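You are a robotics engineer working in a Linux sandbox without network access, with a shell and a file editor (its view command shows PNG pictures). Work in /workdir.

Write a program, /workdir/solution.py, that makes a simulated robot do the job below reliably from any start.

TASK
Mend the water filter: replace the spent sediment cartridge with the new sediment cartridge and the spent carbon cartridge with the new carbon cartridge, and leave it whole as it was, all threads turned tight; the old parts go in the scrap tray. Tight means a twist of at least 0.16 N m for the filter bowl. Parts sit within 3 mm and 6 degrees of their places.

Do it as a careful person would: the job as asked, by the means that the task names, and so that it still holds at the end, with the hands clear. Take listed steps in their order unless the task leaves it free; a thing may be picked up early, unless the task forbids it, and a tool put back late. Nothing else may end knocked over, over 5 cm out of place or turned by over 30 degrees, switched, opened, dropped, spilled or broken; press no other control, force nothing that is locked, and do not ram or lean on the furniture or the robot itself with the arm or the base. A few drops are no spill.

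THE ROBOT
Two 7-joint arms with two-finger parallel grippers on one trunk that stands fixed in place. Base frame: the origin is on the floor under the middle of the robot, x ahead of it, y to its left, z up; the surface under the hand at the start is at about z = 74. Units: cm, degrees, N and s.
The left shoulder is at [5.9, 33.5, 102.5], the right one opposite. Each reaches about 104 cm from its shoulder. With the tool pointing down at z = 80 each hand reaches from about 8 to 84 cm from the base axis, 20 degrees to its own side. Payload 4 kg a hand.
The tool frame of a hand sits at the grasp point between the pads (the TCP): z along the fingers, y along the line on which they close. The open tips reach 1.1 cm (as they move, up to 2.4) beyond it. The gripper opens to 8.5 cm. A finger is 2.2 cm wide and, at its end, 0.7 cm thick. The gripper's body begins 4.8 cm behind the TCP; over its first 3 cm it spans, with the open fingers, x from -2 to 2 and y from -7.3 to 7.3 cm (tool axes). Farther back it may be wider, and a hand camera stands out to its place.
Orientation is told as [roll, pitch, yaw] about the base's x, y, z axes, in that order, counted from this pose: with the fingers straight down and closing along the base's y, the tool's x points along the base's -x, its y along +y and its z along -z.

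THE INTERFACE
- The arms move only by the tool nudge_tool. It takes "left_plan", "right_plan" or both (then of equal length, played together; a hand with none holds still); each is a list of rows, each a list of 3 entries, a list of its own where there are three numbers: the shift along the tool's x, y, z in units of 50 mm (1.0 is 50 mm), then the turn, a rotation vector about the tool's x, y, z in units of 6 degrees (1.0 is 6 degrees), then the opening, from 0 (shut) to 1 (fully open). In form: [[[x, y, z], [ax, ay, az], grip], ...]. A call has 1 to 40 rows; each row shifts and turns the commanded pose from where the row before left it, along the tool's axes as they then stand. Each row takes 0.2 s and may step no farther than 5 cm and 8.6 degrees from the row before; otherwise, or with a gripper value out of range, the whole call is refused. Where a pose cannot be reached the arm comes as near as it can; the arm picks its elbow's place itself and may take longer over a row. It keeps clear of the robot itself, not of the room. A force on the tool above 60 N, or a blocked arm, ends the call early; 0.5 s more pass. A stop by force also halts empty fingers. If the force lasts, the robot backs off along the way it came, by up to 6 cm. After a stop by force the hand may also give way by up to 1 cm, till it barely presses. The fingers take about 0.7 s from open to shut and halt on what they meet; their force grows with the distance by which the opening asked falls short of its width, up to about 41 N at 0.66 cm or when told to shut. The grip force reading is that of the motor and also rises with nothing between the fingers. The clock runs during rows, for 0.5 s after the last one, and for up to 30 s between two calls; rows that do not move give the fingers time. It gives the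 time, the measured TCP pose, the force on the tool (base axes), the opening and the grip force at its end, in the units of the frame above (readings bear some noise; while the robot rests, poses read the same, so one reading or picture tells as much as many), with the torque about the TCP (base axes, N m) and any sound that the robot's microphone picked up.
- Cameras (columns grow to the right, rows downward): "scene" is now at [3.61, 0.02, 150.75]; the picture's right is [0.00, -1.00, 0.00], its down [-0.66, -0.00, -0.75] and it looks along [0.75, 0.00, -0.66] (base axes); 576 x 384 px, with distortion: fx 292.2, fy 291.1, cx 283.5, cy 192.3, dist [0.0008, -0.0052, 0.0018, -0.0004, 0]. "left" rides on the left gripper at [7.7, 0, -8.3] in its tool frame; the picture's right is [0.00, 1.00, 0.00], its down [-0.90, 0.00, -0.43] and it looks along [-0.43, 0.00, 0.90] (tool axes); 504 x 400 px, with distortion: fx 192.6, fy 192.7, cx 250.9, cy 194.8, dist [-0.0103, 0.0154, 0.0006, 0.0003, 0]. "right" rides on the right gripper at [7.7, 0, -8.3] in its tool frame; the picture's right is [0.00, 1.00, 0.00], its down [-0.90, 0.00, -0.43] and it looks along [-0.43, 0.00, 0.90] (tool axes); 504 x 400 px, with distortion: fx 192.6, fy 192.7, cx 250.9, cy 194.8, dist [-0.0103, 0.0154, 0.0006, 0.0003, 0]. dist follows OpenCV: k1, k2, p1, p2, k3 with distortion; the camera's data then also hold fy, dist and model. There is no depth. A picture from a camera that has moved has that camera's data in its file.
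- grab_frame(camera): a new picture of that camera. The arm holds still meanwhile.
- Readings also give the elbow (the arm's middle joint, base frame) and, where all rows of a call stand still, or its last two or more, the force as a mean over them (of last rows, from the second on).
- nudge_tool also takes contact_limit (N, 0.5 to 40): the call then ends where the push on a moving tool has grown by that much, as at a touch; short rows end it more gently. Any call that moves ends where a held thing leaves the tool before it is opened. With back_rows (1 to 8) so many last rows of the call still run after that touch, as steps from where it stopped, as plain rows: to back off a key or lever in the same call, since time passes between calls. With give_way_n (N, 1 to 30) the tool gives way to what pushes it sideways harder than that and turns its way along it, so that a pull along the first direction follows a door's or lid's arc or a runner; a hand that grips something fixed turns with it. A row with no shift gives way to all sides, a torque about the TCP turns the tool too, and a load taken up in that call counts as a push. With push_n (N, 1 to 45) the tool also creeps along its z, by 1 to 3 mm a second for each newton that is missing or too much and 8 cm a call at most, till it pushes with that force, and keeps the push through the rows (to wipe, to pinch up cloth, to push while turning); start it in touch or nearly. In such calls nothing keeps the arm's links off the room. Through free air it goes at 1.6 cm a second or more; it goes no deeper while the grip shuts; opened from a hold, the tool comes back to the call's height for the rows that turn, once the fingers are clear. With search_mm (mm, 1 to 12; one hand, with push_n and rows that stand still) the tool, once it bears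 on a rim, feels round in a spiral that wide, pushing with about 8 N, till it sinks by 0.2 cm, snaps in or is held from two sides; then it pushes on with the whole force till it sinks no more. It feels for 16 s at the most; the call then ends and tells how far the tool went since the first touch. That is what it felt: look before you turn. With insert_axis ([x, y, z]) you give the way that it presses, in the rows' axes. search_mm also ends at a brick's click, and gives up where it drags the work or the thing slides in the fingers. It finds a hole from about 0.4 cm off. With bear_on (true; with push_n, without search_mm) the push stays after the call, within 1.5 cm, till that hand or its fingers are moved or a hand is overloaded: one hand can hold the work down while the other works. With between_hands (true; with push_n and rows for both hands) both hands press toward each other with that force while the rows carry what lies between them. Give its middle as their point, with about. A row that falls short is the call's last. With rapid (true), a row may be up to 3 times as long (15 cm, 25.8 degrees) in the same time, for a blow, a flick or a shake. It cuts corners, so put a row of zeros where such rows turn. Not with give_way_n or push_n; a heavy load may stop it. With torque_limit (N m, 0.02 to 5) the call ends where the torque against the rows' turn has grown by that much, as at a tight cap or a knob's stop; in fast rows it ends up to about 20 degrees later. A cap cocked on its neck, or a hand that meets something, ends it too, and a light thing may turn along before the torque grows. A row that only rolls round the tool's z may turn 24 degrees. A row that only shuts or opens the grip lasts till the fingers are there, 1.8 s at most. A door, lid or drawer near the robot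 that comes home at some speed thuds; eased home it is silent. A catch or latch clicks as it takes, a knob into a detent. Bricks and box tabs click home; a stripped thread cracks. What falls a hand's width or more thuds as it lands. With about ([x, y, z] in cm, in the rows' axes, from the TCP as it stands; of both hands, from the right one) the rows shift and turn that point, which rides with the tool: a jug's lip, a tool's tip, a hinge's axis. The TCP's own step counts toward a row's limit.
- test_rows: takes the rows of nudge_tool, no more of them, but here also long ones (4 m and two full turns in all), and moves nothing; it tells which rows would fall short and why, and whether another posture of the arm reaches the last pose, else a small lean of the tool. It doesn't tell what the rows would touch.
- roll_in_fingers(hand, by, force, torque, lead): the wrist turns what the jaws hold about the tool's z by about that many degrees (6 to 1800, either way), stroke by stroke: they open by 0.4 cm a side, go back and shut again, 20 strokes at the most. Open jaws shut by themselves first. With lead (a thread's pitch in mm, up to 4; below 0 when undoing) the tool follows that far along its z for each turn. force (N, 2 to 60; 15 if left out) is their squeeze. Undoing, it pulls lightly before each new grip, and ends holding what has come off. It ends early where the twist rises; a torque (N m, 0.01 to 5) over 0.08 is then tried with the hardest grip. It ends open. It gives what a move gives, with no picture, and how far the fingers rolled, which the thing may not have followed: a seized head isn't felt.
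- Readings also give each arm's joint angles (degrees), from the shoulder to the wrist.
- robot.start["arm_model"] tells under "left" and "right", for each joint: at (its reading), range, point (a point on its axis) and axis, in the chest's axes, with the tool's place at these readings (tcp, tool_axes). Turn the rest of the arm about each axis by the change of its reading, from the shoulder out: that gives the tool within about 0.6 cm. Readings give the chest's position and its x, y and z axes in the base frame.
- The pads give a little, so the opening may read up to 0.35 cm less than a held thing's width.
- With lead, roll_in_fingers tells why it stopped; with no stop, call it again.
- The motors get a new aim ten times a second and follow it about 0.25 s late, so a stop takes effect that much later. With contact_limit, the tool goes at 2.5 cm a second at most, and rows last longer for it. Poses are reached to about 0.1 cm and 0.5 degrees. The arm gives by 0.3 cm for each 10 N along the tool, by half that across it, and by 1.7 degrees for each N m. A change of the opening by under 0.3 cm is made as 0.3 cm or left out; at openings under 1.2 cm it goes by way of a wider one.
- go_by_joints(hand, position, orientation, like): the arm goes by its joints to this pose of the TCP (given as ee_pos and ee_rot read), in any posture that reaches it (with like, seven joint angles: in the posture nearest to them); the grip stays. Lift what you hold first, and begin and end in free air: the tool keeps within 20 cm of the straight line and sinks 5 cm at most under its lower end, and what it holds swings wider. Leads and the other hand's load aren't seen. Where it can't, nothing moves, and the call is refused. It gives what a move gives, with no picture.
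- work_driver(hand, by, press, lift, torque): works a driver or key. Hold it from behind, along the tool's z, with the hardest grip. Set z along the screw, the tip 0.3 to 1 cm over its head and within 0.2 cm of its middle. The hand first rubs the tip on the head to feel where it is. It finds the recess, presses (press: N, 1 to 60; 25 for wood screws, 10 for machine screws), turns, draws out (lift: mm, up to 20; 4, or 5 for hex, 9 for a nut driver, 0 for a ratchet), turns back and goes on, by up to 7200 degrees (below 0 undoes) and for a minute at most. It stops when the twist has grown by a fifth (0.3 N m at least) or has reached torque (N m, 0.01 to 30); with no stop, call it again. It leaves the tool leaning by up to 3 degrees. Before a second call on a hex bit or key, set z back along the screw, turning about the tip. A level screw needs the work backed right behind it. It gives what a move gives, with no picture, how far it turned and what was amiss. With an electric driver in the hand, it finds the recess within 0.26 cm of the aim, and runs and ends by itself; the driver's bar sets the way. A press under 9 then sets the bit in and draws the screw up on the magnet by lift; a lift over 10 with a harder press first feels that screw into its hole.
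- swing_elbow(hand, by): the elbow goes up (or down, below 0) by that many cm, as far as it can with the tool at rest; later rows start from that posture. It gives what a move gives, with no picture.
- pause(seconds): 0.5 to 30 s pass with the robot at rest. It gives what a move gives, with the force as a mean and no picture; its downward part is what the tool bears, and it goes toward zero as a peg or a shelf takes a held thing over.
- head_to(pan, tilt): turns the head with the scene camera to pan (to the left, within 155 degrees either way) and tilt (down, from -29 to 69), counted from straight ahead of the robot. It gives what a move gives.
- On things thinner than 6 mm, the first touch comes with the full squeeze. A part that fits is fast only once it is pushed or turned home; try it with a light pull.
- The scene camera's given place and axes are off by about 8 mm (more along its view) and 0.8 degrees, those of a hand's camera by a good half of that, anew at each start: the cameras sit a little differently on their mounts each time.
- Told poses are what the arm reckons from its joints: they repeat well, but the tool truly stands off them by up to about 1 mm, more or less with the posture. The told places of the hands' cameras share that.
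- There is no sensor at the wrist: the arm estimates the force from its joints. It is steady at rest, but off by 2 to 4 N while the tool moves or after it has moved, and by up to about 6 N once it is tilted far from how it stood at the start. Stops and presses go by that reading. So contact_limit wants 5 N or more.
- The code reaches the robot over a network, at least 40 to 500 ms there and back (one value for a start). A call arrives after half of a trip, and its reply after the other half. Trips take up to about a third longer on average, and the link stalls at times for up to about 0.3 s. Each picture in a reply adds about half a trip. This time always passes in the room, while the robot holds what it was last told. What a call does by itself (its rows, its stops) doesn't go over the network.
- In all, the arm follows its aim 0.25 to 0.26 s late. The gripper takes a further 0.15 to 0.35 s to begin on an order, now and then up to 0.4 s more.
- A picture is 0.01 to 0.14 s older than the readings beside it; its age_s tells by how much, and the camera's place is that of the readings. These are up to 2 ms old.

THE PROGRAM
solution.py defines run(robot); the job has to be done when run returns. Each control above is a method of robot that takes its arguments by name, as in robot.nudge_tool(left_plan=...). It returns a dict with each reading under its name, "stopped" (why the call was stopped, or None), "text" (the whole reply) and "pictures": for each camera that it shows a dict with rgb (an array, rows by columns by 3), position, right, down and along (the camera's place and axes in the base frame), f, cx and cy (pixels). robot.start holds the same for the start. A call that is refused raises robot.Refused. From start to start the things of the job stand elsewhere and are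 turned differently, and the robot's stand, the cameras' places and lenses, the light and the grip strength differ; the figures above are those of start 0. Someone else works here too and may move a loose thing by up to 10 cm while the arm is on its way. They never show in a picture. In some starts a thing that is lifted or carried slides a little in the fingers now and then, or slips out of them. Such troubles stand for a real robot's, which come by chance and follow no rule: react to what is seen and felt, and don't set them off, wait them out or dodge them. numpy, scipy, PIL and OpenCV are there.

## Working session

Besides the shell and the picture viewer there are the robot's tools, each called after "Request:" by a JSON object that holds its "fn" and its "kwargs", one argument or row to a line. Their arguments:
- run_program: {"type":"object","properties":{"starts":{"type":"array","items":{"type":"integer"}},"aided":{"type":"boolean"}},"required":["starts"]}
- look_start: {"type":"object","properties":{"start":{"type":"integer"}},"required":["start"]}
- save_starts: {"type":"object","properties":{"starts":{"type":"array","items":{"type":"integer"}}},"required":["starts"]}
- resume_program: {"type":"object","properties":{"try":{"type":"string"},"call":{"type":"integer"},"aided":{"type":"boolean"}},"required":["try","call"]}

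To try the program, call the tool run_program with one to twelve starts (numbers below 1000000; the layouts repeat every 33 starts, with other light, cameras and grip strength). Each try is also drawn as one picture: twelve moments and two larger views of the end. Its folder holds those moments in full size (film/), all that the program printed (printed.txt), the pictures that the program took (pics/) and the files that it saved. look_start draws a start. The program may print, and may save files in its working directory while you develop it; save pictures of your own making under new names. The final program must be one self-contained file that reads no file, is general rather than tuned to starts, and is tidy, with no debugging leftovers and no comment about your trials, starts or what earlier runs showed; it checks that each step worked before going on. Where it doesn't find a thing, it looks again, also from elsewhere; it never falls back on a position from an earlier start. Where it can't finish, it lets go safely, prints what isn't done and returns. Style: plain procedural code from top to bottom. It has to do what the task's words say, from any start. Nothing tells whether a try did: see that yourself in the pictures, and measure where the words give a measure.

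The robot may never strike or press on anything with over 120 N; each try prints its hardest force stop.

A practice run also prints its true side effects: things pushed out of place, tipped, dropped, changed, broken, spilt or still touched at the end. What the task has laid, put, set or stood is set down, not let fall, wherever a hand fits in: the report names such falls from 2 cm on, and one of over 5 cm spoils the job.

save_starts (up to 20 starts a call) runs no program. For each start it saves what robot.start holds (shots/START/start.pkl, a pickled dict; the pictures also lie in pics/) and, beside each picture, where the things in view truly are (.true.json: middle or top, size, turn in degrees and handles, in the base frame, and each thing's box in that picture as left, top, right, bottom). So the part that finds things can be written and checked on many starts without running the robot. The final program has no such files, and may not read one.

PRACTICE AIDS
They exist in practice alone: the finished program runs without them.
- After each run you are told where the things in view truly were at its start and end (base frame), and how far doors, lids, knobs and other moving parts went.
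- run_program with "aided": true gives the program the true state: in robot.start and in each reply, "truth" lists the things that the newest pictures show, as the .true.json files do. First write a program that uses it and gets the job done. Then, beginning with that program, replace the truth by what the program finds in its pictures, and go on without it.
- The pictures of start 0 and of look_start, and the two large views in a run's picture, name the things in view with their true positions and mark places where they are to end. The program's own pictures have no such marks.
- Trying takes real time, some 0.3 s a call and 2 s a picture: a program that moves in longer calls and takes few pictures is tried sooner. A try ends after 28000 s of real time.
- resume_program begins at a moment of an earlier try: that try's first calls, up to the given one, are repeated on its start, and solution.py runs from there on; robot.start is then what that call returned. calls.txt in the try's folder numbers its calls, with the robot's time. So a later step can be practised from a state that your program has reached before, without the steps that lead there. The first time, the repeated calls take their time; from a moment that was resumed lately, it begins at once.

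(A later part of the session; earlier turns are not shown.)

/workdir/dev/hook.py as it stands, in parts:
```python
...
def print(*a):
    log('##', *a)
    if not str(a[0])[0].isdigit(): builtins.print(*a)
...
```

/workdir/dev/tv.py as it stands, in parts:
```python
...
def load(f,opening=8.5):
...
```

Request:
{"fn": "run_program", "kwargs": {
  "starts": [100,103,106,109,112,115,118,121,124,127,130,131]
}}

```text
start 100: the program ran to its end; ended at 814 s after 427 calls; force stops 0; side effects: none; picture: runs/024_start100/film.png
truly, at the start (base frame, cm): filter manifold middle [60.5, -0.7, 77.1], turned -106.0 degrees; new sediment cartridge middle [51.7, -30.8, 75.5], turned 86.0 degrees; new carbon cartridge middle [64.9, -28.8, 79.3], turned -120.0 degrees; filter bowl middle [62.1, 4.6, 83.5], turned -106.0 degrees; filter bowl middle [59.0, -6.0, 83.5], turned -106.0 degrees; spent sediment cartridge middle [62.1, 4.6, 82.9], turned -106.0 degrees; spent carbon cartridge middle [59.0, -6.0, 82.9], turned -106.0 degrees; scrap top [70.1, 31.4, 74.4], turned -103.0 degrees; cartridge board middle [62.0, -26.0, 74.7], turned -98.0 degrees; water filter leaflet middle [88.8, -11.3, 87.3], turned -76.0 degrees; scrap tray middle [70.1, 31.4, 75.7], turned -103.0 degrees
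truly, at the end (base frame, cm): filter manifold middle [60.5, -0.7, 77.1], turned -106.0 degrees; new sediment cartridge middle [62.1, 4.5, 82.9], turned -108.0 degrees; new carbon cartridge middle [58.9, -6.0, 82.9], turned -90.0 degrees; filter bowl middle [62.1, 4.6, 83.5], turned 24.0 degrees; filter bowl middle [59.0, -6.0, 83.5], turned 42.0 degrees; spent sediment cartridge middle [72.4, 30.3, 75.9], turned 153.0 degrees; spent carbon cartridge middle [68.1, 33.3, 75.9], turned 167.0 degrees; scrap top [70.1, 31.4, 74.4], turned -103.0 degrees; cartridge board middle [62.0, -26.0, 74.7], turned -98.0 degrees; scrap tray middle [70.1, 31.4, 75.7], turned -103.0 degrees
9 s: find the filter
48 s: look at the tray
60 s: look at the new sediment
72 s: look at the new carbon
80 s: unscrew the sediment bowl
184 s: put the sediment bowl down (table)
202 s: take the spent sediment cartridge
224 s: put the spent sediment down (tray)
249 s: take the new sediment cartridge
274 s: put the new sediment down (socket)
298 s: take the sediment bowl
325 s: put the sediment bowl down (socket)
340 s: tighten the sediment bowl
    it bears a twist of 0.70 N m
444 s: unscrew the carbon bowl
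550 s: put the carbon bowl down (table)
575 s: take the spent carbon cartridge
603 s: put the spent carbon down (tray)
629 s: take the new carbon cartridge
650 s: put the new carbon down (socket)
667 s: take the carbon bowl
689 s: put the carbon bowl down (socket)
712 s: tighten the carbon bowl
    it bears a twist of 0.95 N m
810 s: look the work over

start 103: the program ran to its end; ended at 1047 s after 480 calls; force stops 0; side effects: none; picture: runs/024_start103/film.png
truly, at the start (base frame, cm): filter manifold middle [54.0, 3.9, 77.1], turned -84.0 degrees; new sediment cartridge middle [58.9, -31.9, 75.5], turned 129.0 degrees; new carbon cartridge middle [68.2, -29.3, 78.5], turned 147.0 degrees; filter bowl middle [53.5, 9.4, 83.5], turned -84.0 degrees; filter bowl middle [54.5, -1.5, 83.5], turned -84.0 degrees; spent sediment cartridge middle [53.5, 9.4, 82.9], turned -84.0 degrees; spent carbon cartridge middle [54.5, -1.5, 82.9], turned -84.0 degrees; scrap top [67.8, 35.3, 74.4], turned -81.0 degrees; scrap tray middle [67.8, 35.3, 75.7], turned -81.0 degrees; cartridge board middle [66.1, -20.0, 74.7], turned -78.0 degrees
truly, at the end (base frame, cm): filter manifold middle [53.9, 3.9, 77.1], turned -85.0 degrees; new sediment cartridge middle [53.5, 9.4, 82.9], turned -118.0 degrees; new carbon cartridge middle [54.4, -1.6, 82.9], turned -175.0 degrees; filter bowl middle [53.5, 9.4, 83.5], turned -37.0 degrees; filter bowl middle [54.4, -1.6, 83.5], turned 75.0 degrees; spent sediment cartridge middle [71.3, 35.0, 75.9], turned 174.0 degrees; spent carbon cartridge middle [65.1, 33.9, 75.9], turned -6.0 degrees; scrap top [67.8, 35.3, 74.4], turned -81.0 degrees; scrap tray middle [67.8, 35.3, 75.7], turned -81.0 degrees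; cartridge board middle [66.1, -20.0, 74.7], turned -78.0 degrees
8 s: find the filter
58 s: look at the tray
72 s: look at the new sediment
88 s: look at the new carbon
99 s: unscrew the sediment bowl
246 s: put the sediment bowl down (table)
271 s: take the spent sediment cartridge
301 s: put the spent sediment down (tray)
329 s: take the new sediment cartridge
358 s: put the new sediment down (socket)
391 s: take the sediment bowl
424 s: put the sediment bowl down (socket)
445 s: tighten the sediment bowl
    it bears a twist of 0.91 N m
588 s: unscrew the carbon bowl
718 s: put the carbon bowl down (table)
741 s: take the spent carbon cartridge
783 s: put the spent carbon down (tray)
809 s: take the new carbon cartridge
832 s: put the new carbon down (socket)
853 s: take the carbon bowl
879 s: put the carbon bowl down (socket)
901 s: tighten the carbon bowl
    it bears a twist of 0.41 N m
1039 s: look the work over

start 106: the program ran to its end; ended at 809 s after 480 calls; force stops 0; side effects: none; picture: runs/024_start106/film.png
truly, at the start (base frame, cm): filter manifold middle [55.1, 10.5, 77.1], turned -104.0 degrees; new sediment cartridge middle [53.2, -11.8, 75.5], turned -93.0 degrees; new carbon cartridge middle [56.0, -29.1, 75.5], turned -9.0 degrees; filter bowl middle [56.4, 15.8, 83.5], turned -104.0 degrees; filter bowl middle [53.7, 5.2, 83.5], turned -104.0 degrees; spent sediment cartridge middle [56.4, 15.8, 82.9], turned -104.0 degrees; spent carbon cartridge middle [53.7, 5.2, 82.9], turned -104.0 degrees; scrap top [68.2, 39.5, 74.4], turned -91.0 degrees; cartridge board middle [63.0, -16.0, 74.7], turned -90.0 degrees; scrap tray middle [68.2, 39.5, 75.7], turned -91.0 degrees
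truly, at the end (base frame, cm): filter manifold middle [54.9, 10.5, 77.1], turned -104.0 degrees; new sediment cartridge middle [56.2, 15.9, 82.9], turned 72.0 degrees; new carbon cartridge middle [53.6, 5.2, 82.9], turned 27.0 degrees; filter bowl middle [56.2, 15.9, 83.5], turned 52.0 degrees; filter bowl middle [53.6, 5.2, 83.5], turned 42.0 degrees; spent sediment cartridge middle [70.7, 38.9, 75.9], turned -16.0 degrees; spent carbon cartridge middle [65.1, 41.0, 75.9], turned 179.0 degrees; scrap top [68.2, 39.5, 74.4], turned -91.0 degrees; scrap tray middle [68.2, 39.5, 75.7], turned -91.0 degrees; cartridge board middle [63.0, -16.0, 74.7], turned -90.0 degrees
11 s: find the filter
48 s: look at the tray
60 s: look at the new sediment
70 s: look at the new carbon
79 s: unscrew the sediment bowl
180 s: put the sediment bowl down (table)
199 s: take the spent sediment cartridge
218 s: put the spent sediment down (tray)
236 s: take the new sediment cartridge
257 s: put the new sediment down (socket)
278 s: take the sediment bowl
297 s: put the sediment bowl down (socket)
316 s: tighten the sediment bowl
    it bears a twist of 0.79 N m
440 s: unscrew the carbon bowl
541 s: put the carbon bowl down (table)
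564 s: take the spent carbon cartridge
585 s: put the spent carbon down (tray)
607 s: take the new carbon cartridge
628 s: put the new carbon down (socket)
649 s: take the carbon bowl
668 s: put the carbon bowl down (socket)
685 s: tighten the carbon bowl
    it bears a twist of 0.69 N m
802 s: look the work over

start 109: the program ran to its end; ended at 1256 s after 678 calls; force stops 0; side effects: tf bowl sediment on the floor; picture: runs/024_start109/film.png
truly, at the start (base frame, cm): filter manifold middle [58.0, -12.7, 77.1], turned -121.0 degrees; new sediment cartridge middle [53.4, -30.3, 75.5], turned -90.0 degrees; new carbon cartridge middle [72.0, -38.1, 75.5], turned 93.0 degrees; filter bowl middle [60.9, -8.0, 83.5], turned -121.0 degrees; filter bowl middle [55.2, -17.4, 83.5], turned -121.0 degrees; spent sediment cartridge middle [60.9, -8.0, 82.9], turned -121.0 degrees; spent carbon cartridge middle [55.2, -17.4, 82.9], turned -121.0 degrees; scrap top [67.0, 18.4, 74.4], turned -91.0 degrees; cartridge board middle [63.0, -36.0, 74.7], turned -90.0 degrees; scrap tray middle [67.0, 18.4, 75.7], turned -91.0 degrees
truly, at the end (base frame, cm): filter manifold middle [58.0, -12.7, 77.1], turned -121.0 degrees; new sediment cartridge middle [60.8, -8.0, 82.9], turned 94.0 degrees; new carbon cartridge middle [72.0, -38.1, 75.5], turned 93.0 degrees; filter bowl middle [55.2, -17.4, 83.5], turned -121.0 degrees; spent sediment cartridge middle [69.9, 18.2, 75.9], turned 163.0 degrees; spent carbon cartridge middle [55.2, -17.4, 82.9], turned -121.0 degrees; scrap top [67.0, 18.5, 74.4], turned -91.0 degrees; cartridge board middle [63.0, -36.0, 74.7], turned -90.0 degrees; scrap tray middle [67.0, 18.5, 75.7], turned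 -91.0 degrees
10 s: find the filter
57 s: look at the tray
70 s: look at the new sediment
86 s: look at the new carbon
98 s: unscrew the sediment bowl
215 s: put the sediment bowl down (table)
    the sediment bowl slipped out of the fingers
227 s: look at the sediment bowl
240 s: take the spent sediment cartridge
276 s: put the spent sediment down (tray)
300 s: take the new sediment cartridge
329 s: put the new sediment down (socket)
355 s: take the sediment bowl
395 s: put the sediment bowl down (table)
419 s: take the sediment bowl
    the sediment bowl slipped out of the fingers
446 s: look at the spent sediment
460 s: look at the sediment bowl
    the sediment bowl is nowhere to be seen
570 s: look at the spent sediment
582 s: look at the sediment bowl
    the sediment bowl is nowhere to be seen
692 s: look at the sediment bowl
    the sediment bowl is nowhere to be seen
810 s: look at the sediment bowl
    the sediment bowl is nowhere to be seen
926 s: look at the sediment bowl
    the sediment bowl is nowhere to be seen
1038 s: look at the sediment bowl
    the sediment bowl is nowhere to be seen
1147 s: look at the sediment bowl
    the sediment bowl is nowhere to be seen
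Not done: the sediment bowl is not screwed on tight
Not done: the spent carbon cartridge is not in the scrap tray
Not done: the new carbon cartridge is not in its socket

start 112: the program ran to its end; ended at 802 s after 462 calls; force stops 0; side effects: none; picture: runs/024_start112/film.png
truly, at the start (base frame, cm): filter manifold middle [55.0, -2.4, 77.1], turned -52.0 degrees; new sediment cartridge middle [60.2, -39.0, 75.5], turned 169.0 degrees; new carbon cartridge middle [57.8, -18.4, 78.5], turned 57.0 degrees; filter bowl middle [51.6, 2.0, 83.5], turned -52.0 degrees; filter bowl middle [58.3, -6.7, 83.5], turned -52.0 degrees; spent sediment cartridge middle [51.6, 2.0, 82.9], turned -52.0 degrees; spent carbon cartridge middle [58.3, -6.7, 82.9], turned -52.0 degrees; scrap top [67.0, 27.0, 74.4], turned -90.0 degrees; scrap tray middle [67.0, 27.0, 75.7], turned -90.0 degrees; cartridge board middle [62.7, -25.7, 74.7], turned -104.0 degrees
truly, at the end (base frame, cm): 
10 s: find the filter
48 s: look at the tray
57 s: look at the new sediment
68 s: look at the new carbon
77 s: unscrew the sediment bowl
180 s: put the sediment bowl down (table)
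200 s: take the spent sediment cartridge
221 s: put the spent sediment down (tray)
246 s: take the new sediment cartridge
272 s: put the new sediment down (socket)
297 s: take the sediment bowl
320 s: put the sediment bowl down (socket)
336 s: tighten the sediment bowl
    it bears a twist of 0.51 N m
444 s: unscrew the carbon bowl
548 s: put the carbon bowl down (table)
570 s: take the spent carbon cartridge
607 s: put the spent carbon down (tray)
628 s: take the new carbon cartridge
652 s: put the new carbon down (socket)
668 s: take the carbon bowl
686 s: put the carbon bowl down (socket)
700 s: tighten the carbon bowl
    it bears a twist of 0.69 N m
797 s: look the work over

start 115: the program ran to its end; ended at 861 s after 503 calls; force stops 0; side effects: none; picture: runs/024_start115/film.png
truly, at the start (base frame, cm): filter manifold middle [65.4, 10.3, 77.1], turned -25.0 degrees; new sediment cartridge middle [73.6, -9.6, 79.3], turned -110.0 degrees; new carbon cartridge middle [80.7, -28.5, 75.5], turned 32.0 degrees; filter bowl middle [60.4, 12.6, 83.5], turned -25.0 degrees; filter bowl middle [70.4, 7.9, 83.5], turned -25.0 degrees; spent sediment cartridge middle [60.4, 12.6, 82.9], turned -25.0 degrees; spent carbon cartridge middle [70.4, 7.9, 82.9], turned -25.0 degrees; scrap top [77.6, 39.1, 74.4], turned -103.0 degrees; cartridge board middle [75.4, -15.6, 74.7], turned -105.0 degrees
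truly, at the end (base frame, cm): filter manifold middle [65.4, 10.3, 77.1], turned -25.0 degrees; new sediment cartridge middle [60.4, 12.7, 82.9], turned -104.0 degrees; new carbon cartridge middle [70.4, 8.0, 82.9], turned -99.0 degrees; filter bowl middle [60.4, 12.6, 83.5], turned 115.0 degrees; filter bowl middle [70.4, 8.0, 83.5], turned 48.0 degrees; spent sediment cartridge middle [80.2, 37.8, 75.9], turned 155.0 degrees; spent carbon cartridge middle [77.0, 41.1, 75.9], turned -29.0 degrees; scrap top [77.6, 39.1, 74.4], turned -103.0 degrees; scrap tray middle [77.6, 39.1, 75.7], turned -103.0 degrees
10 s: find the filter
48 s: look at the tray
58 s: look at the new sediment
70 s: look at the new carbon
80 s: unscrew the sediment bowl
179 s: put the sediment bowl down (table)
199 s: take the spent sediment cartridge
221 s: put the spent sediment down (tray)
247 s: take the new sediment cartridge
270 s: put the new sediment down (socket)
287 s: take the sediment bowl
309 s: put the sediment bowl down (socket)
324 s: tighten the sediment bowl
    it bears a twist of 0.45 N m
442 s: unscrew the carbon bowl
568 s: put the carbon bowl down (table)
584 s: take the spent carbon cartridge
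606 s: put the spent carbon down (tray)
626 s: take the new carbon cartridge
654 s: put the new carbon down (socket)
672 s: take the carbon bowl
698 s: put the carbon bowl down (socket)
713 s: tighten the carbon bowl
    it bears a twist of 0.31 N m
858 s: look the work over

start 118: the program ran to its end; ended at 911 s after 497 calls; force stops 0; side effects: none; picture: runs/024_start118/film.png
truly, at the start (base frame, cm): filter manifold middle [53.5, 4.4, 77.1], turned -126.0 degrees; new sediment cartridge middle [60.5, -19.8, 79.3], turned -75.0 degrees; new carbon cartridge middle [53.7, -28.5, 79.3], turned 134.0 degrees; filter bowl middle [56.8, 8.8, 83.5], turned -126.0 degrees; filter bowl middle [50.3, -0.1, 83.5], turned -126.0 degrees; spent sediment cartridge middle [56.8, 8.8, 82.9], turned -126.0 degrees; spent carbon cartridge middle [50.3, -0.1, 82.9], turned -126.0 degrees; scrap top [66.6, 29.4, 74.4], turned -96.0 degrees; cartridge board middle [57.0, -24.3, 74.7], turned -89.0 degrees; water filter leaflet middle [82.3, -6.9, 87.3], turned -98.0 degrees; scrap tray middle [66.6, 29.4, 75.7], turned -96.0 degrees
truly, at the end (base frame, cm): filter manifold middle [53.5, 4.4, 77.1], turned -126.0 degrees; new sediment cartridge middle [56.8, 8.8, 82.9], turned -97.0 degrees; new carbon cartridge middle [50.2, 0.0, 82.9], turned 178.0 degrees; filter bowl middle [56.8, 8.8, 83.5], turned 18.0 degrees; filter bowl middle [50.2, -0.1, 83.5], turned 20.0 degrees; spent sediment cartridge middle [69.6, 28.4, 75.9], turned 159.0 degrees; spent carbon cartridge middle [64.4, 31.1, 75.9], turned 174.0 degrees; scrap top [66.6, 29.4, 74.4], turned -96.0 degrees; cartridge board middle [57.0, -24.3, 74.7], turned -89.0 degrees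; scrap tray middle [66.6, 29.4, 75.7], turned -96.0 degrees
12 s: find the filter
54 s: look at the tray
66 s: look at the new sediment
79 s: look at the new carbon
88 s: unscrew the sediment bowl
196 s: put the sediment bowl down (table)
215 s: take the spent sediment cartridge
239 s: put the spent sediment down (tray)
258 s: take the new sediment cartridge
281 s: put the new sediment down (socket)
303 s: take the sediment bowl
330 s: put the sediment bowl down (socket)
350 s: tighten the sediment bowl
    it bears a twist of 0.82 N m
501 s: unscrew the carbon bowl
610 s: put the carbon bowl down (table)
630 s: take the spent carbon cartridge
654 s: put the spent carbon down (tray)
682 s: take the new carbon cartridge
704 s: put the new carbon down (socket)
726 s: take the carbon bowl
750 s: put the carbon bowl down (socket)
769 s: tighten the carbon bowl
    it bears a twist of 0.77 N m
903 s: look the work over

start 121: the program ran to its end; ended at 852 s after 461 calls; force stops 0; side effects: none; picture: runs/024_start121/film.png
truly, at the start (base frame, cm): filter manifold middle [60.9, -0.6, 77.1], turned -56.0 degrees; new sediment cartridge middle [72.9, -17.5, 75.5], turned -18.0 degrees; new carbon cartridge middle [59.5, -27.8, 75.5], turned -85.0 degrees; filter bowl middle [57.8, 3.9, 83.5], turned -56.0 degrees; filter bowl middle [64.0, -5.2, 83.5], turned -56.0 degrees; spent sediment cartridge middle [57.8, 3.9, 82.9], turned -56.0 degrees; spent carbon cartridge middle [64.0, -5.2, 82.9], turned -56.0 degrees; scrap top [72.5, 24.7, 74.4], turned -99.0 degrees; cartridge board middle [69.3, -30.4, 74.7], turned -85.0 degrees; scrap tray middle [72.5, 24.7, 75.7], turned -99.0 degrees
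truly, at the end (base frame, cm): 
10 s: find the filter
48 s: look at the tray
60 s: look at the new sediment
72 s: look at the new carbon
82 s: unscrew the sediment bowl
188 s: put the sediment bowl down (table)
212 s: take the spent sediment cartridge
237 s: put the spent sediment down (tray)
260 s: take the new sediment cartridge
288 s: put the new sediment down (socket)
314 s: take the sediment bowl
338 s: put the sediment bowl down (socket)
354 s: tighten the sediment bowl
    it bears a twist of 0.78 N m
475 s: unscrew the carbon bowl
581 s: put the carbon bowl down (table)
603 s: take the spent carbon cartridge
628 s: put the spent carbon down (tray)
651 s: take the new carbon cartridge
678 s: put the new carbon down (socket)
703 s: take the carbon bowl
724 s: put the carbon bowl down (socket)
744 s: tighten the carbon bowl
    it bears a twist of 0.82 N m
846 s: look the work over

start 124: the program ran to its end; ended at 817 s after 446 calls; force stops 0; side effects: none; picture: runs/024_start124/film.png
truly, at the start (base frame, cm): filter manifold middle [64.9, -7.2, 77.1], turned -93.0 degrees; new sediment cartridge middle [70.4, -27.3, 79.3], turned -77.0 degrees; new carbon cartridge middle [64.9, -42.3, 75.5], turned -48.0 degrees; filter bowl middle [65.3, -1.7, 83.5], turned -93.0 degrees; filter bowl middle [64.6, -12.7, 83.5], turned -93.0 degrees; spent sediment cartridge middle [65.3, -1.7, 82.9], turned -93.0 degrees; spent carbon cartridge middle [64.6, -12.7, 82.9], turned -93.0 degrees; scrap top [71.8, 26.6, 74.4], turned -117.0 degrees; scrap tray middle [71.8, 26.6, 75.7], turned -117.0 degrees; cartridge board middle [71.2, -31.0, 74.7], turned -77.0 degrees
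truly, at the end (base frame, cm): filter manifold middle [64.9, -7.2, 77.1], turned -93.0 degrees; new sediment cartridge middle [65.3, -1.7, 82.9], turned -153.0 degrees; new carbon cartridge middle [64.6, -12.7, 82.9], turned 40.0 degrees; filter bowl middle [65.2, -1.7, 83.5], turned 53.0 degrees; filter bowl middle [64.6, -12.7, 83.5], turned 63.0 degrees; spent sediment cartridge middle [73.7, 25.1, 75.9], turned 138.0 degrees; spent carbon cartridge middle [69.7, 29.5, 75.9], turned 154.0 degrees; scrap top [71.8, 26.6, 74.4], turned -117.0 degrees; scrap tray middle [71.8, 26.6, 75.7], turned -117.0 degrees; cartridge board middle [71.2, -31.0, 74.7], turned -77.0 degrees
11 s: find the filter
46 s: look at the tray
56 s: look at the new sediment
68 s: look at the new carbon
77 s: unscrew the sediment bowl
179 s: put the sediment bowl down (table)
201 s: take the spent sediment cartridge
228 s: put the spent sediment down (tray)
250 s: take the new sediment cartridge
276 s: put the new sediment down (socket)
306 s: take the sediment bowl
329 s: put the sediment bowl down (socket)
347 s: tighten the sediment bowl
    it bears a twist of 0.72 N m
456 s: unscrew the carbon bowl
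555 s: put the carbon bowl down (table)
574 s: take the spent carbon cartridge
603 s: put the spent carbon down (tray)
626 s: take the new carbon cartridge
648 s: put the new carbon down (socket)
672 s: take the carbon bowl
694 s: put the carbon bowl down (socket)
713 s: tighten the carbon bowl
    it bears a twist of 0.81 N m
812 s: look the work over

start 127: the program ran to its end; ended at 952 s after 471 calls; force stops 0; side effects: none; picture: runs/024_start127/film.png
truly, at the start (base frame, cm): filter manifold middle [55.0, -6.7, 77.1], turned -77.0 degrees; new sediment cartridge middle [55.5, -20.4, 77.4], turned 172.0 degrees; new carbon cartridge middle [67.4, -36.5, 75.5], turned 99.0 degrees; filter bowl middle [53.8, -1.3, 83.5], turned -77.0 degrees; filter bowl middle [56.2, -12.1, 83.5], turned -77.0 degrees; spent sediment cartridge middle [53.8, -1.3, 82.9], turned -77.0 degrees; spent carbon cartridge middle [56.2, -12.1, 82.9], turned -77.0 degrees; scrap top [68.7, 24.1, 74.4], turned -114.0 degrees; cartridge board middle [56.7, -31.6, 74.7], turned -81.0 degrees; scrap tray middle [68.7, 24.1, 75.7], turned -114.0 degrees
truly, at the end (base frame, cm): 
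10 s: find the filter
57 s: look at the tray
69 s: look at the new sediment
83 s: look at the new carbon
94 s: unscrew the sediment bowl
206 s: put the sediment bowl down (table)
226 s: take the spent sediment cartridge
253 s: put the spent sediment down (tray)
280 s: take the new sediment cartridge
313 s: put the new sediment down (socket)
338 s: take the sediment bowl
368 s: put the sediment bowl down (socket)
388 s: tighten the sediment bowl
    it bears a twist of 0.59 N m
508 s: unscrew the carbon bowl
627 s: put the carbon bowl down (table)
653 s: take the spent carbon cartridge
693 s: put the spent carbon down (tray)
718 s: take the new carbon cartridge
743 s: put the new carbon down (socket)
768 s: take the carbon bowl
790 s: put the carbon bowl down (socket)
814 s: tighten the carbon bowl
    it bears a twist of 0.62 N m
944 s: look the work over

start 130: the program ran to its end; ended at 885 s after 470 calls; force stops 0; side effects: none; picture: runs/024_start130/film.png
truly, at the start (base frame, cm): filter manifold middle [56.4, 5.0, 77.1], turned -92.0 degrees; new sediment cartridge middle [68.1, -12.7, 78.5], turned 168.0 degrees; new carbon cartridge middle [62.9, -24.2, 79.3], turned -84.0 degrees; filter bowl middle [56.6, 10.5, 83.5], turned -92.0 degrees; filter bowl middle [56.3, -0.5, 83.5], turned -92.0 degrees; spent sediment cartridge middle [56.6, 10.5, 82.9], turned -92.0 degrees; spent carbon cartridge middle [56.3, -0.5, 82.9], turned -92.0 degrees; scrap top [67.3, 31.0, 74.4], turned -57.0 degrees; cartridge board middle [62.6, -20.4, 74.7], turned -84.0 degrees; scrap tray middle [67.3, 31.0, 75.7], turned -57.0 degrees; water filter leaflet middle [88.5, -7.3, 87.3], turned -88.0 degrees
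truly, at the end (base frame, cm): filter manifold middle [56.4, 5.0, 77.1], turned -91.0 degrees; new sediment cartridge middle [56.6, 10.5, 82.9], turned 72.0 degrees; new carbon cartridge middle [56.3, -0.5, 82.9], turned -55.0 degrees; filter bowl middle [56.5, 10.5, 83.5], turned 59.0 degrees; filter bowl middle [56.3, -0.5, 83.5], turned 60.0 degrees; spent sediment cartridge middle [69.3, 33.4, 75.9], turned 49.0 degrees; spent carbon cartridge middle [65.1, 29.5, 75.9], turned 33.0 degrees; scrap top [67.3, 31.0, 74.4], turned -57.0 degrees; scrap tray middle [67.3, 31.0, 75.7], turned -57.0 degrees; cartridge board middle [62.6, -20.4, 74.7], turned -84.0 degrees
10 s: find the filter
50 s: look at the tray
62 s: look at the new sediment
75 s: look at the new carbon
84 s: unscrew the sediment bowl
193 s: put the sediment bowl down (table)
211 s: take the spent sediment cartridge
234 s: put the spent sediment down (tray)
258 s: take the new sediment cartridge
    the new sediment is not where it was
276 s: look at the new sediment
287 s: take the new sediment cartridge
308 s: put the new sediment down (socket)
333 s: take the sediment bowl
356 s: put the sediment bowl down (socket)
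375 s: tighten the sediment bowl
    it bears a twist of 0.44 N m
507 s: unscrew the carbon bowl
617 s: put the carbon bowl down (table)
638 s: take the spent carbon cartridge
673 s: put the spent carbon down (tray)
697 s: take the new carbon cartridge
720 s: put the new carbon down (socket)
739 s: take the carbon bowl
759 s: put the carbon bowl down (socket)
779 s: tighten the carbon bowl
    it bears a twist of 0.69 N m
881 s: look the work over

start 131: the program ran to its end; ended at 1073 s after 533 calls; force stops 0; side effects: none; picture: runs/024_start131/film.png
truly, at the start (base frame, cm): filter manifold middle [67.8, -0.7, 77.1], turned -65.0 degrees; new sediment cartridge middle [83.2, -32.6, 75.5], turned -90.0 degrees; new carbon cartridge middle [76.8, -44.7, 75.5], turned 3.0 degrees; filter bowl middle [65.4, 4.3, 83.5], turned -65.0 degrees; filter bowl middle [70.2, -5.7, 83.5], turned -65.0 degrees; spent sediment cartridge middle [65.4, 4.3, 82.9], turned -65.0 degrees; spent carbon cartridge middle [70.2, -5.7, 82.9], turned -65.0 degrees; scrap top [79.5, 23.9, 74.4], turned -98.0 degrees; scrap tray middle [79.5, 23.9, 75.7], turned -98.0 degrees
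truly, at the end (base frame, cm): 
7 s: find the filter
52 s: look at the tray
64 s: look at the new sediment
79 s: look at the new carbon
89 s: unscrew the sediment bowl
205 s: put the sediment bowl down (table)
228 s: take the spent sediment cartridge
253 s: put the spent sediment down (tray)
279 s: take the new sediment cartridge
306 s: put the new sediment down (socket)
331 s: take the sediment bowl
    the sediment bowl slipped out of the fingers
364 s: look at the sediment bowl
376 s: take the sediment bowl
396 s: put the sediment bowl down (socket)
420 s: tighten the sediment bowl
    it bears a twist of 0.78 N m
543 s: unscrew the carbon bowl
713 s: put the carbon bowl down (table)
734 s: take the spent carbon cartridge
767 s: put the spent carbon down (tray)
793 s: take the new carbon cartridge
822 s: put the new carbon down (socket)
846 s: take the carbon bowl
869 s: put the carbon bowl down (socket)
890 s: tighten the carbon bowl
    it bears a twist of 0.72 N m
1068 s: look the work over
```

```bash
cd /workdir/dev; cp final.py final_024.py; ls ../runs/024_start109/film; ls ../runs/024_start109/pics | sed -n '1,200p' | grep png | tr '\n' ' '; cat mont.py
```

```text
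00_0s.png
01_50s.png
02_88s.png
03_139s.png
04_227s.png
05_336s.png
06_499s.png
07_638s.png
08_770s.png
09_901s.png
10_1038s.png
11_1256s.png
000_left.png 000_right.png 000_scene.png 009_scene.png 013_left.png 017_left.png 022_left.png 028_right.png 032_right.png 037_right.png 041_scene.png 042_scene.png 045_left.png 051_left.png 057_right.png 062_right.png 067_right.png 072_right.png 076_right.png 079_right.png 131_right.png 140_scene.png 143_left.png 147_left.png 155_right.png 160_right.png 166_right.png 171_right.png 177_right.png 181_right.png 186_right.png 192_right.png 197_right.png 202_right.png 208_right.png 218_left.png 222_left.png 229_left.png 234_left.png 240_left.png 243_left.png 246_left.png 256_scene.png 259_left.png 264_left.png 267_left.png 272_left.png 275_left.png 279_left.png 282_left.png 286_left.png 292_right.png 296_right.png 299_right.png 303_right.png 307_right.png 311_right.png 314_right.png 318_right.png 324_left.png 328_left.png 331_scene.png 334_left.png 338_left.png 341_left.png 345_left.png 348_left.png 353_left.png 356_left.png 360_left.png 363_left.png 367_left.png 373_right.png 377_right.png 380_right.png 384_right.png 387_right.png 392_right.png 395_right.png 399_right.png 402_scene.png 405_left.png 409_left.png 412_left.png 416_left.png 421_right.png 426_right.png 431_left.png 435_left.png 438_left.png 442_left.png 448_right.png 453_right.png 456_right.png 460_right.png 463_right.png 467_right.png 470_scene.png 473_left.png 477_left.png import sys,cv2,numpy as np
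# usage: mont.py out cols scale files...
out,cols,sc=sys.argv[1],int(sys.argv[2]),float(sys.argv[3])
ims=[]
for f in sys.argv[4:]:
    im=cv2.imread(f); im=cv2.resize(im,(int(504*sc),int(400*sc)),interpolation=cv2.INTER_CUBIC if sc>1 else cv2.INTER_AREA)
    cv2.putText(im,f.split('/')[-1][:-4],(4,16),0,0.55,(0,255,255),1); ims.append(im)
while len(ims)%cols: ims.append(np.zeros_like(ims[0]))
cv2.imwrite(out,np.vstack([np.hstack(ims[i:i+cols]) for i in range(0,len(ims),cols)]))
```

View /workdir/runs/024_start109/film.png

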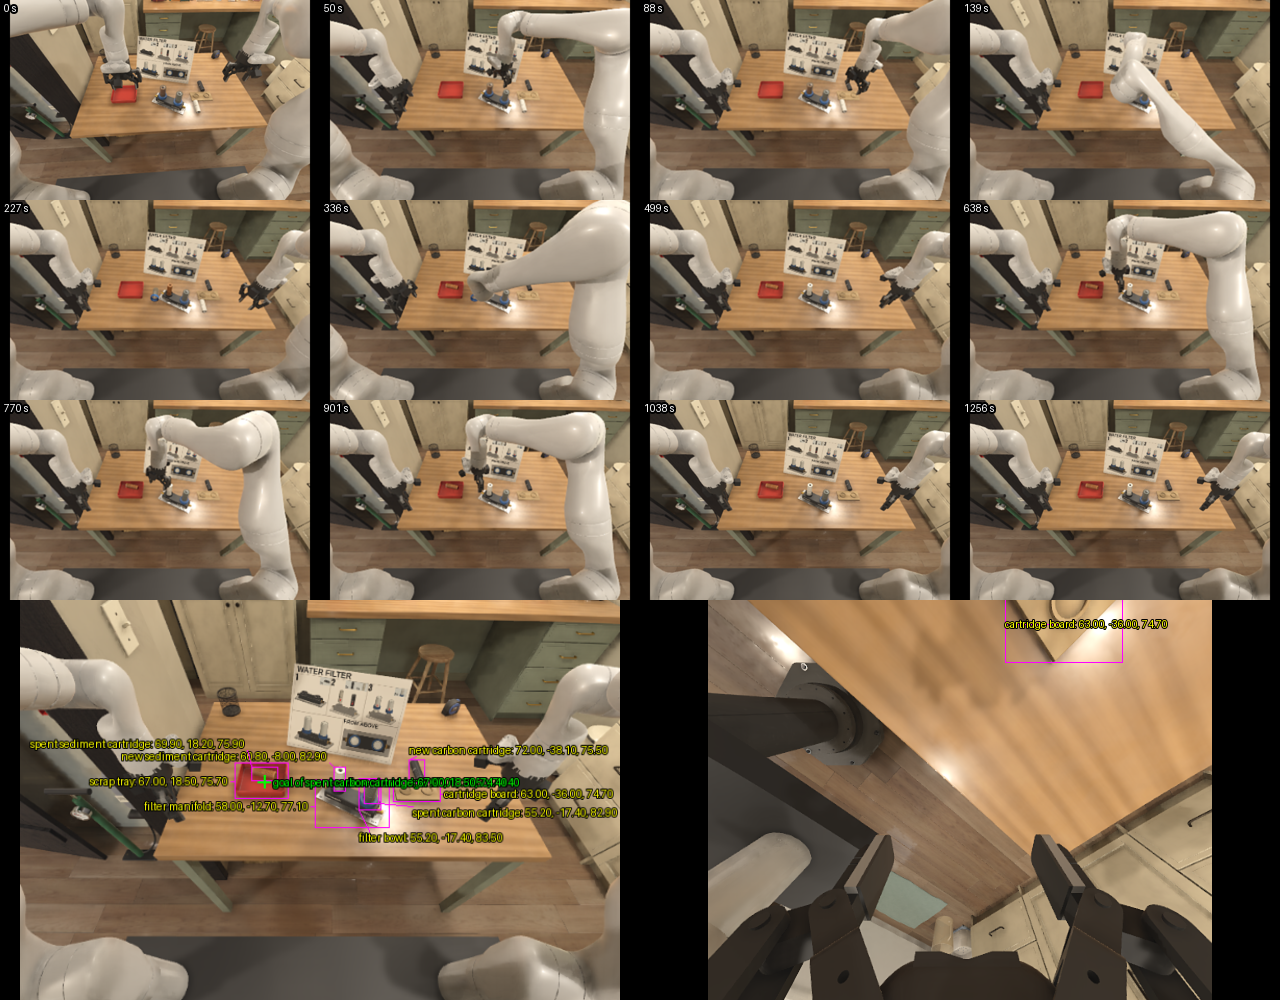

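```bash
cd /workdir/runs/024_start109/pics; python3 /workdir/dev/mont.py /workdir/dev/m.png 4 0.75 131_right.png 147_left.png 218_left.png 222_left.png 229_left.png 234_left.png 240_left.png 243_left.png 246_left.png 256_scene.png; sed -n '226,257p' ../calls.txt | tr '\n' ';'; python3 - <<'E'
import json,numpy as np
for n in ('131_right','222_left','229_left','234_left','240_left','243_left','246_left'):
    d=json.load(open(f'{n}.json')); print(n,np.round(d['position'],1),np.round(d['along'],2))
E
```

```text
226 462.3 s test_rows;227 465.0 s nudge_tool;228 465.5 s grab_frame;229 466.1 s test_rows;230 469.3 s nudge_tool;231 472.2 s nudge_tool;232 472.7 s grab_frame;233 474.4 s test_rows;234 475.9 s nudge_tool;235 476.4 s grab_frame;236 477.1 s test_rows;237 480.2 s nudge_tool;238 483.3 s nudge_tool;239 483.8 s grab_frame;240 485.5 s test_rows;241 487.5 s nudge_tool;242 487.9 s grab_frame;243 488.6 s test_rows;244 491.9 s nudge_tool;245 494.9 s nudge_tool;246 495.3 s grab_frame;247 497.0 s test_rows;248 499.4 s nudge_tool;249 499.8 s test_rows;250 503.3 s nudge_tool;251 503.7 s grab_frame;252 504.4 s test_rows;253 507.6 s nudge_tool;254 510.7 s nudge_tool;255 511.2 s grab_frame;256 513.5 s test_rows;257 517.0 s nudge_tool;131_right [ 66.  -13.5 103.8] [-0.3   0.31 -0.9 ]
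222_left [57.7  3.8 92.3] [ 0.33 -0.15 -0.93]
229_left [ 57.8   4.8 101.1] [ 0.33 -0.15 -0.93]
234_left [ 50.9  10.1 101.2] [-0.32  0.29 -0.9 ]
240_left [51.1 10.2 99.4] [-0.32  0.28 -0.9 ]
243_left [ 51.1  11.8 101.1] [-0.33  0.16 -0.93]
246_left [50.3 11.  92. ] [-0.33  0.16 -0.93]
```

View /workdir/dev/m.png

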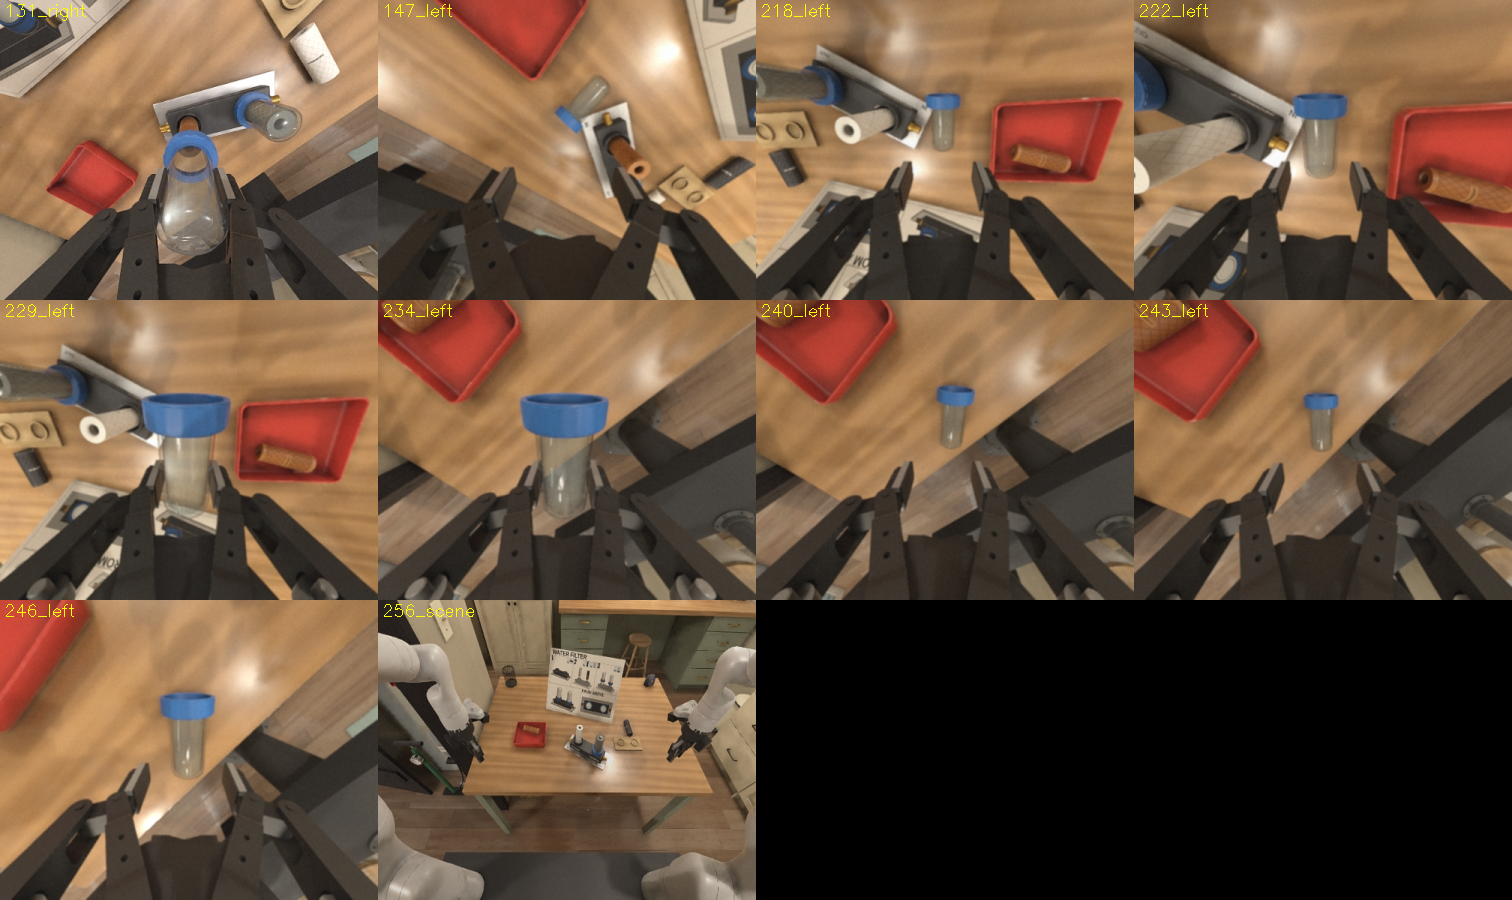

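```bash
cd /workdir/runs; python3 - <<'E'
import glob,cv2,numpy as np
rows=[]
for s in (112,121,127,131):
    fs=sorted(glob.glob(f'024_start{s}/pics/*.png'))
    hand=cv2.imread([f for f in fs if 'scene' not in f][-1]); sc=cv2.imread(fs[-1]); print(s,fs[-2:])
    sc=cv2.resize(sc[130:250,165:405],(800,400),interpolation=cv2.INTER_CUBIC)
    im=np.hstack([hand,sc]); cv2.putText(im,str(s),(4,22),0,0.8,(0,255,255),2); rows.append(im)
cv2.imwrite('/workdir/dev/m.png',cv2.resize(np.vstack(rows),None,fx=0.8,fy=0.8,interpolation=cv2.INTER_AREA))
E
```

```text
112 ['024_start112/pics/507_right.png', '024_start112/pics/511_scene.png']
121 ['024_start121/pics/506_right.png', '024_start121/pics/510_scene.png']
127 ['024_start127/pics/520_right.png', '024_start127/pics/524_scene.png']
131 ['024_start131/pics/585_right.png', '024_start131/pics/588_scene.png']
```

View /workdir/dev/m.png

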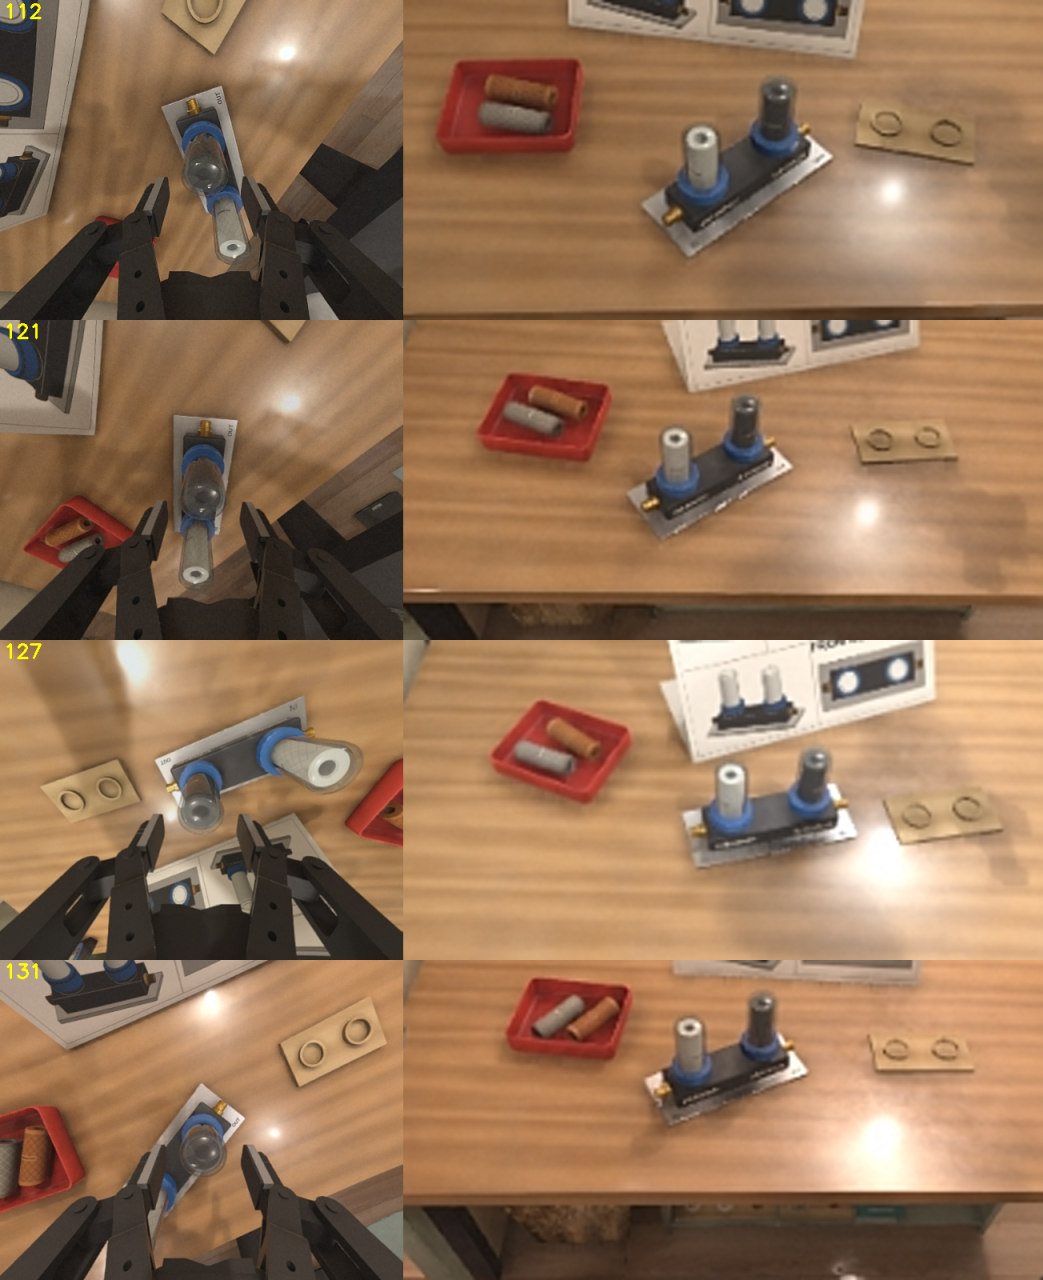

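```bash
cd /workdir/dev; cat t7.py; cat rv.py | head -40
```

```text
exec(open('/workdir/dev/final.py').read())
import json,sys,pickle,glob,time
from multiprocessing import Pool
np.set_printoptions(precision=1,suppress=True,linewidth=170)
def taxis(t): return turn_about(UP,t['yaw'])@turn_about([1,0,0],t['tilt'])@UP
class R: pass
def free_room(view):
    g=np.stack(np.meshgrid(np.arange(28,90,2.),np.arange(-55,55,2.),TABLE,indexing='ij'),-1).reshape(-1,3)
    return g,np.minimum(from_table_edge(g)-2,np.linalg.norm(g[:,:2]-state['board'],axis=1)-7)
def d(p):
    if not p: return 'NONE'
    l=np.degrees(np.arccos(min(1,-p['axes'][2,2]))); sl=np.degrees(np.arctan2(-p['local'][1][0,2],-p['local'][1][2,2]))
    return f"{p['hand'][0]}{p['cost']:.0f} s{sl:.0f} l{l:.0f}"
def setup(i):
    r=R(); r.start=pickle.load(open(f'../shots/{i}/start.pkl','rb')); things.clear(); wood_tint.clear(); set_up(r); state['overview']=None
    balls=[(gripper_balls(8.5),h) for h in HANDS]
    v=develop(r.start['pictures']['scene'],'scene',np.vstack([np.column_stack([placed(b,*pose(h)),b[:,3]]) for b,h in balls]))
    believe('table',find_table(v))
    T={}
    for f in glob.glob(f'../shots/{i}/pics/*.true.json'):
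        t=json.load(open(f)); T.update({x['name']:x for x in (t if isinstance(t,list) else t['things'])})
    m=T['filter manifold']; believe('manifold',dict(centre=np.r_[m['centre'][:2],74.],axes=turn_about(UP,m['yaw'])))
    c=things['table']['centre']
    t=T['scrap']; believe('tray',dict(centre=np.r_[t['top'][:2],74.],axes=turn_about(UP,t.get('yaw',0))))
    state['board']=np.array(T['cartridge board']['centre'][:2]) if 'cartridge board' in T else c[:2]+[-14,-24]
    l=T.get('water filter leaflet',dict(centre=c+[11,0,0],yaw=-90))
    believe('leaflet',dict(centre=np.r_[l['centre'][:2],87.2]-2*level(l['yaw']+90),axes=turn_about(UP,l['yaw'])@turn_about([1,0,0],60)))
    for k in SOCKETS:
        t=T.get(f'new {k} cartridge')
        if t: believe('new '+k,dict(centre=np.array(t['centre']),axes=axes_around(taxis(t))))
def drop(p,n,w):
    q=best_pose(p['hand'],n,p['local'],width_of(n)+1.1,goals(n,w),w)
    if q and w!='socket': things[n]['holder']=None; believe(n,dict(centre=q['place']+q['axes']@q['local'][0],axes=q['axes']@q['local'][1]))
    return q
def one(i):
    setup(i); out=f"{i} {things['table']['centre'][:2]}"
    for k in SOCKETS:
        b=k+' bowl'; p=plan_turning(b); out+=f' ## {d(p)}'
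        q=drop(p,b,'table')
        for n,w in (('spent '+k,'tray'),('new '+k,'socket'),(b,'socket')):
            if abs(things[n]['centre'][1])>99: mount(n); continue
            for tries in range(3):
                p=plan_carry(n,w)
                if p: break
                p=plan_carry(n,'table'); out+=' RELAY '+d(p)
                if not p: break
                drop(p,n,'table')
            if p:
                q=drop(p,n,w)
                if n!=b or p['cost']+q['cost']>3: out+=f" | {d(p)}>{q['cost']:.0f}"
            if w=='socket': mount(n)
    return out
if __name__=='__main__':
    with Pool(4) as P:
        for o in P.map(one,list(map(int,sys.argv[1:])) or range(33)): print(o)
# replay of logged views
exec(open('/workdir/dev/final.py').read())
import pickle,glob,time,re,sys
np.set_printoptions(precision=2,suppress=True,linewidth=170)
def restore(run,n):
    d=pickle.load(open(f'/workdir/runs/{run}/v{n:03d}.pkl','rb'))
    for a,k in ((things,'things'),(mounts,'mounts'),(arms,'arms')): a.clear(); a.update(d[k])
    for nm,t in things.items(): t['solids']=WALL if nm=='table' else solids_of(nm)
    state.update(readings=d['readings'],setbacks=0,dice=np.random.default_rng(0)); state['bad spots']=[]; state['failed poses']=[]
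    return d
def view(run,n,keep_tint=True):
    d=restore(run,n)
    if keep_tint: wood_tint.clear(); wood_tint.update(d['tint'])
    p=dict(d['pic'],rgb=cv2.imread(f'/workdir/runs/{run}/v{n:03d}.jpg')[...,::-1].copy())
    balls=[(gripper_balls(reading(h,'grip_width')),h) for h in HANDS]
    v=develop(p,d['cam'],np.vstack([np.column_stack([placed(b,*pose(h)),b[:,3]]) for b,h in balls])); v['truth']=d['truth']; v['n']=n
    return v
def draw(v,th,others=(),sc=2,crop=None):
    im=cv2.resize((v['rgb']*(0.6+0.4*v['free'][...,None]))[...,::-1].astype(np.uint8),None,fx=sc,fy=sc,interpolation=cv2.INTER_CUBIC)
    m=match_edges(v,th,list(others),2.5)
    if m:
        px=project(v,m[0]@th['axes'].T+th['centre'])
        for a,nn,e,w in zip(px,*m[1:]):
            near=np.linalg.norm(a-e)<1.3
            cv2.circle(im,tuple(np.round((a+.5)*sc-.5).astype(int)),2,(0,255,0) if near and w>0.15 else (0,255,255) if near else (0,0,255),-1)
    if crop:
        c=(project(v,th['centre']+(4*UP if len(th['solids'])>2 else 0))*sc).astype(int); im=np.pad(im,((crop,crop),(crop,crop),(0,0))); c=np.clip(c,0,[im.shape[1]-2*crop,im.shape[0]-2*crop]); im=im[c[1]:c[1]+2*crop,c[0]:c[0]+2*crop].copy()
    cv2.putText(im,str(v['n']),(4,16),0,0.55,(0,255,255),1)
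    return im
def sheet(ims,cols,out='/tmp/m.png'):
    ims=list(ims)
    while len(ims)%cols: ims.append(np.zeros_like(ims[0]))
    cv2.imwrite(out,np.vstack([np.hstack(ims[i:i+cols]) for i in range(0,len(ims),cols)]))
def true(v,name): 
    l=[t for t in v['truth'] if t['name']==name]; return l[0] if l else None
```

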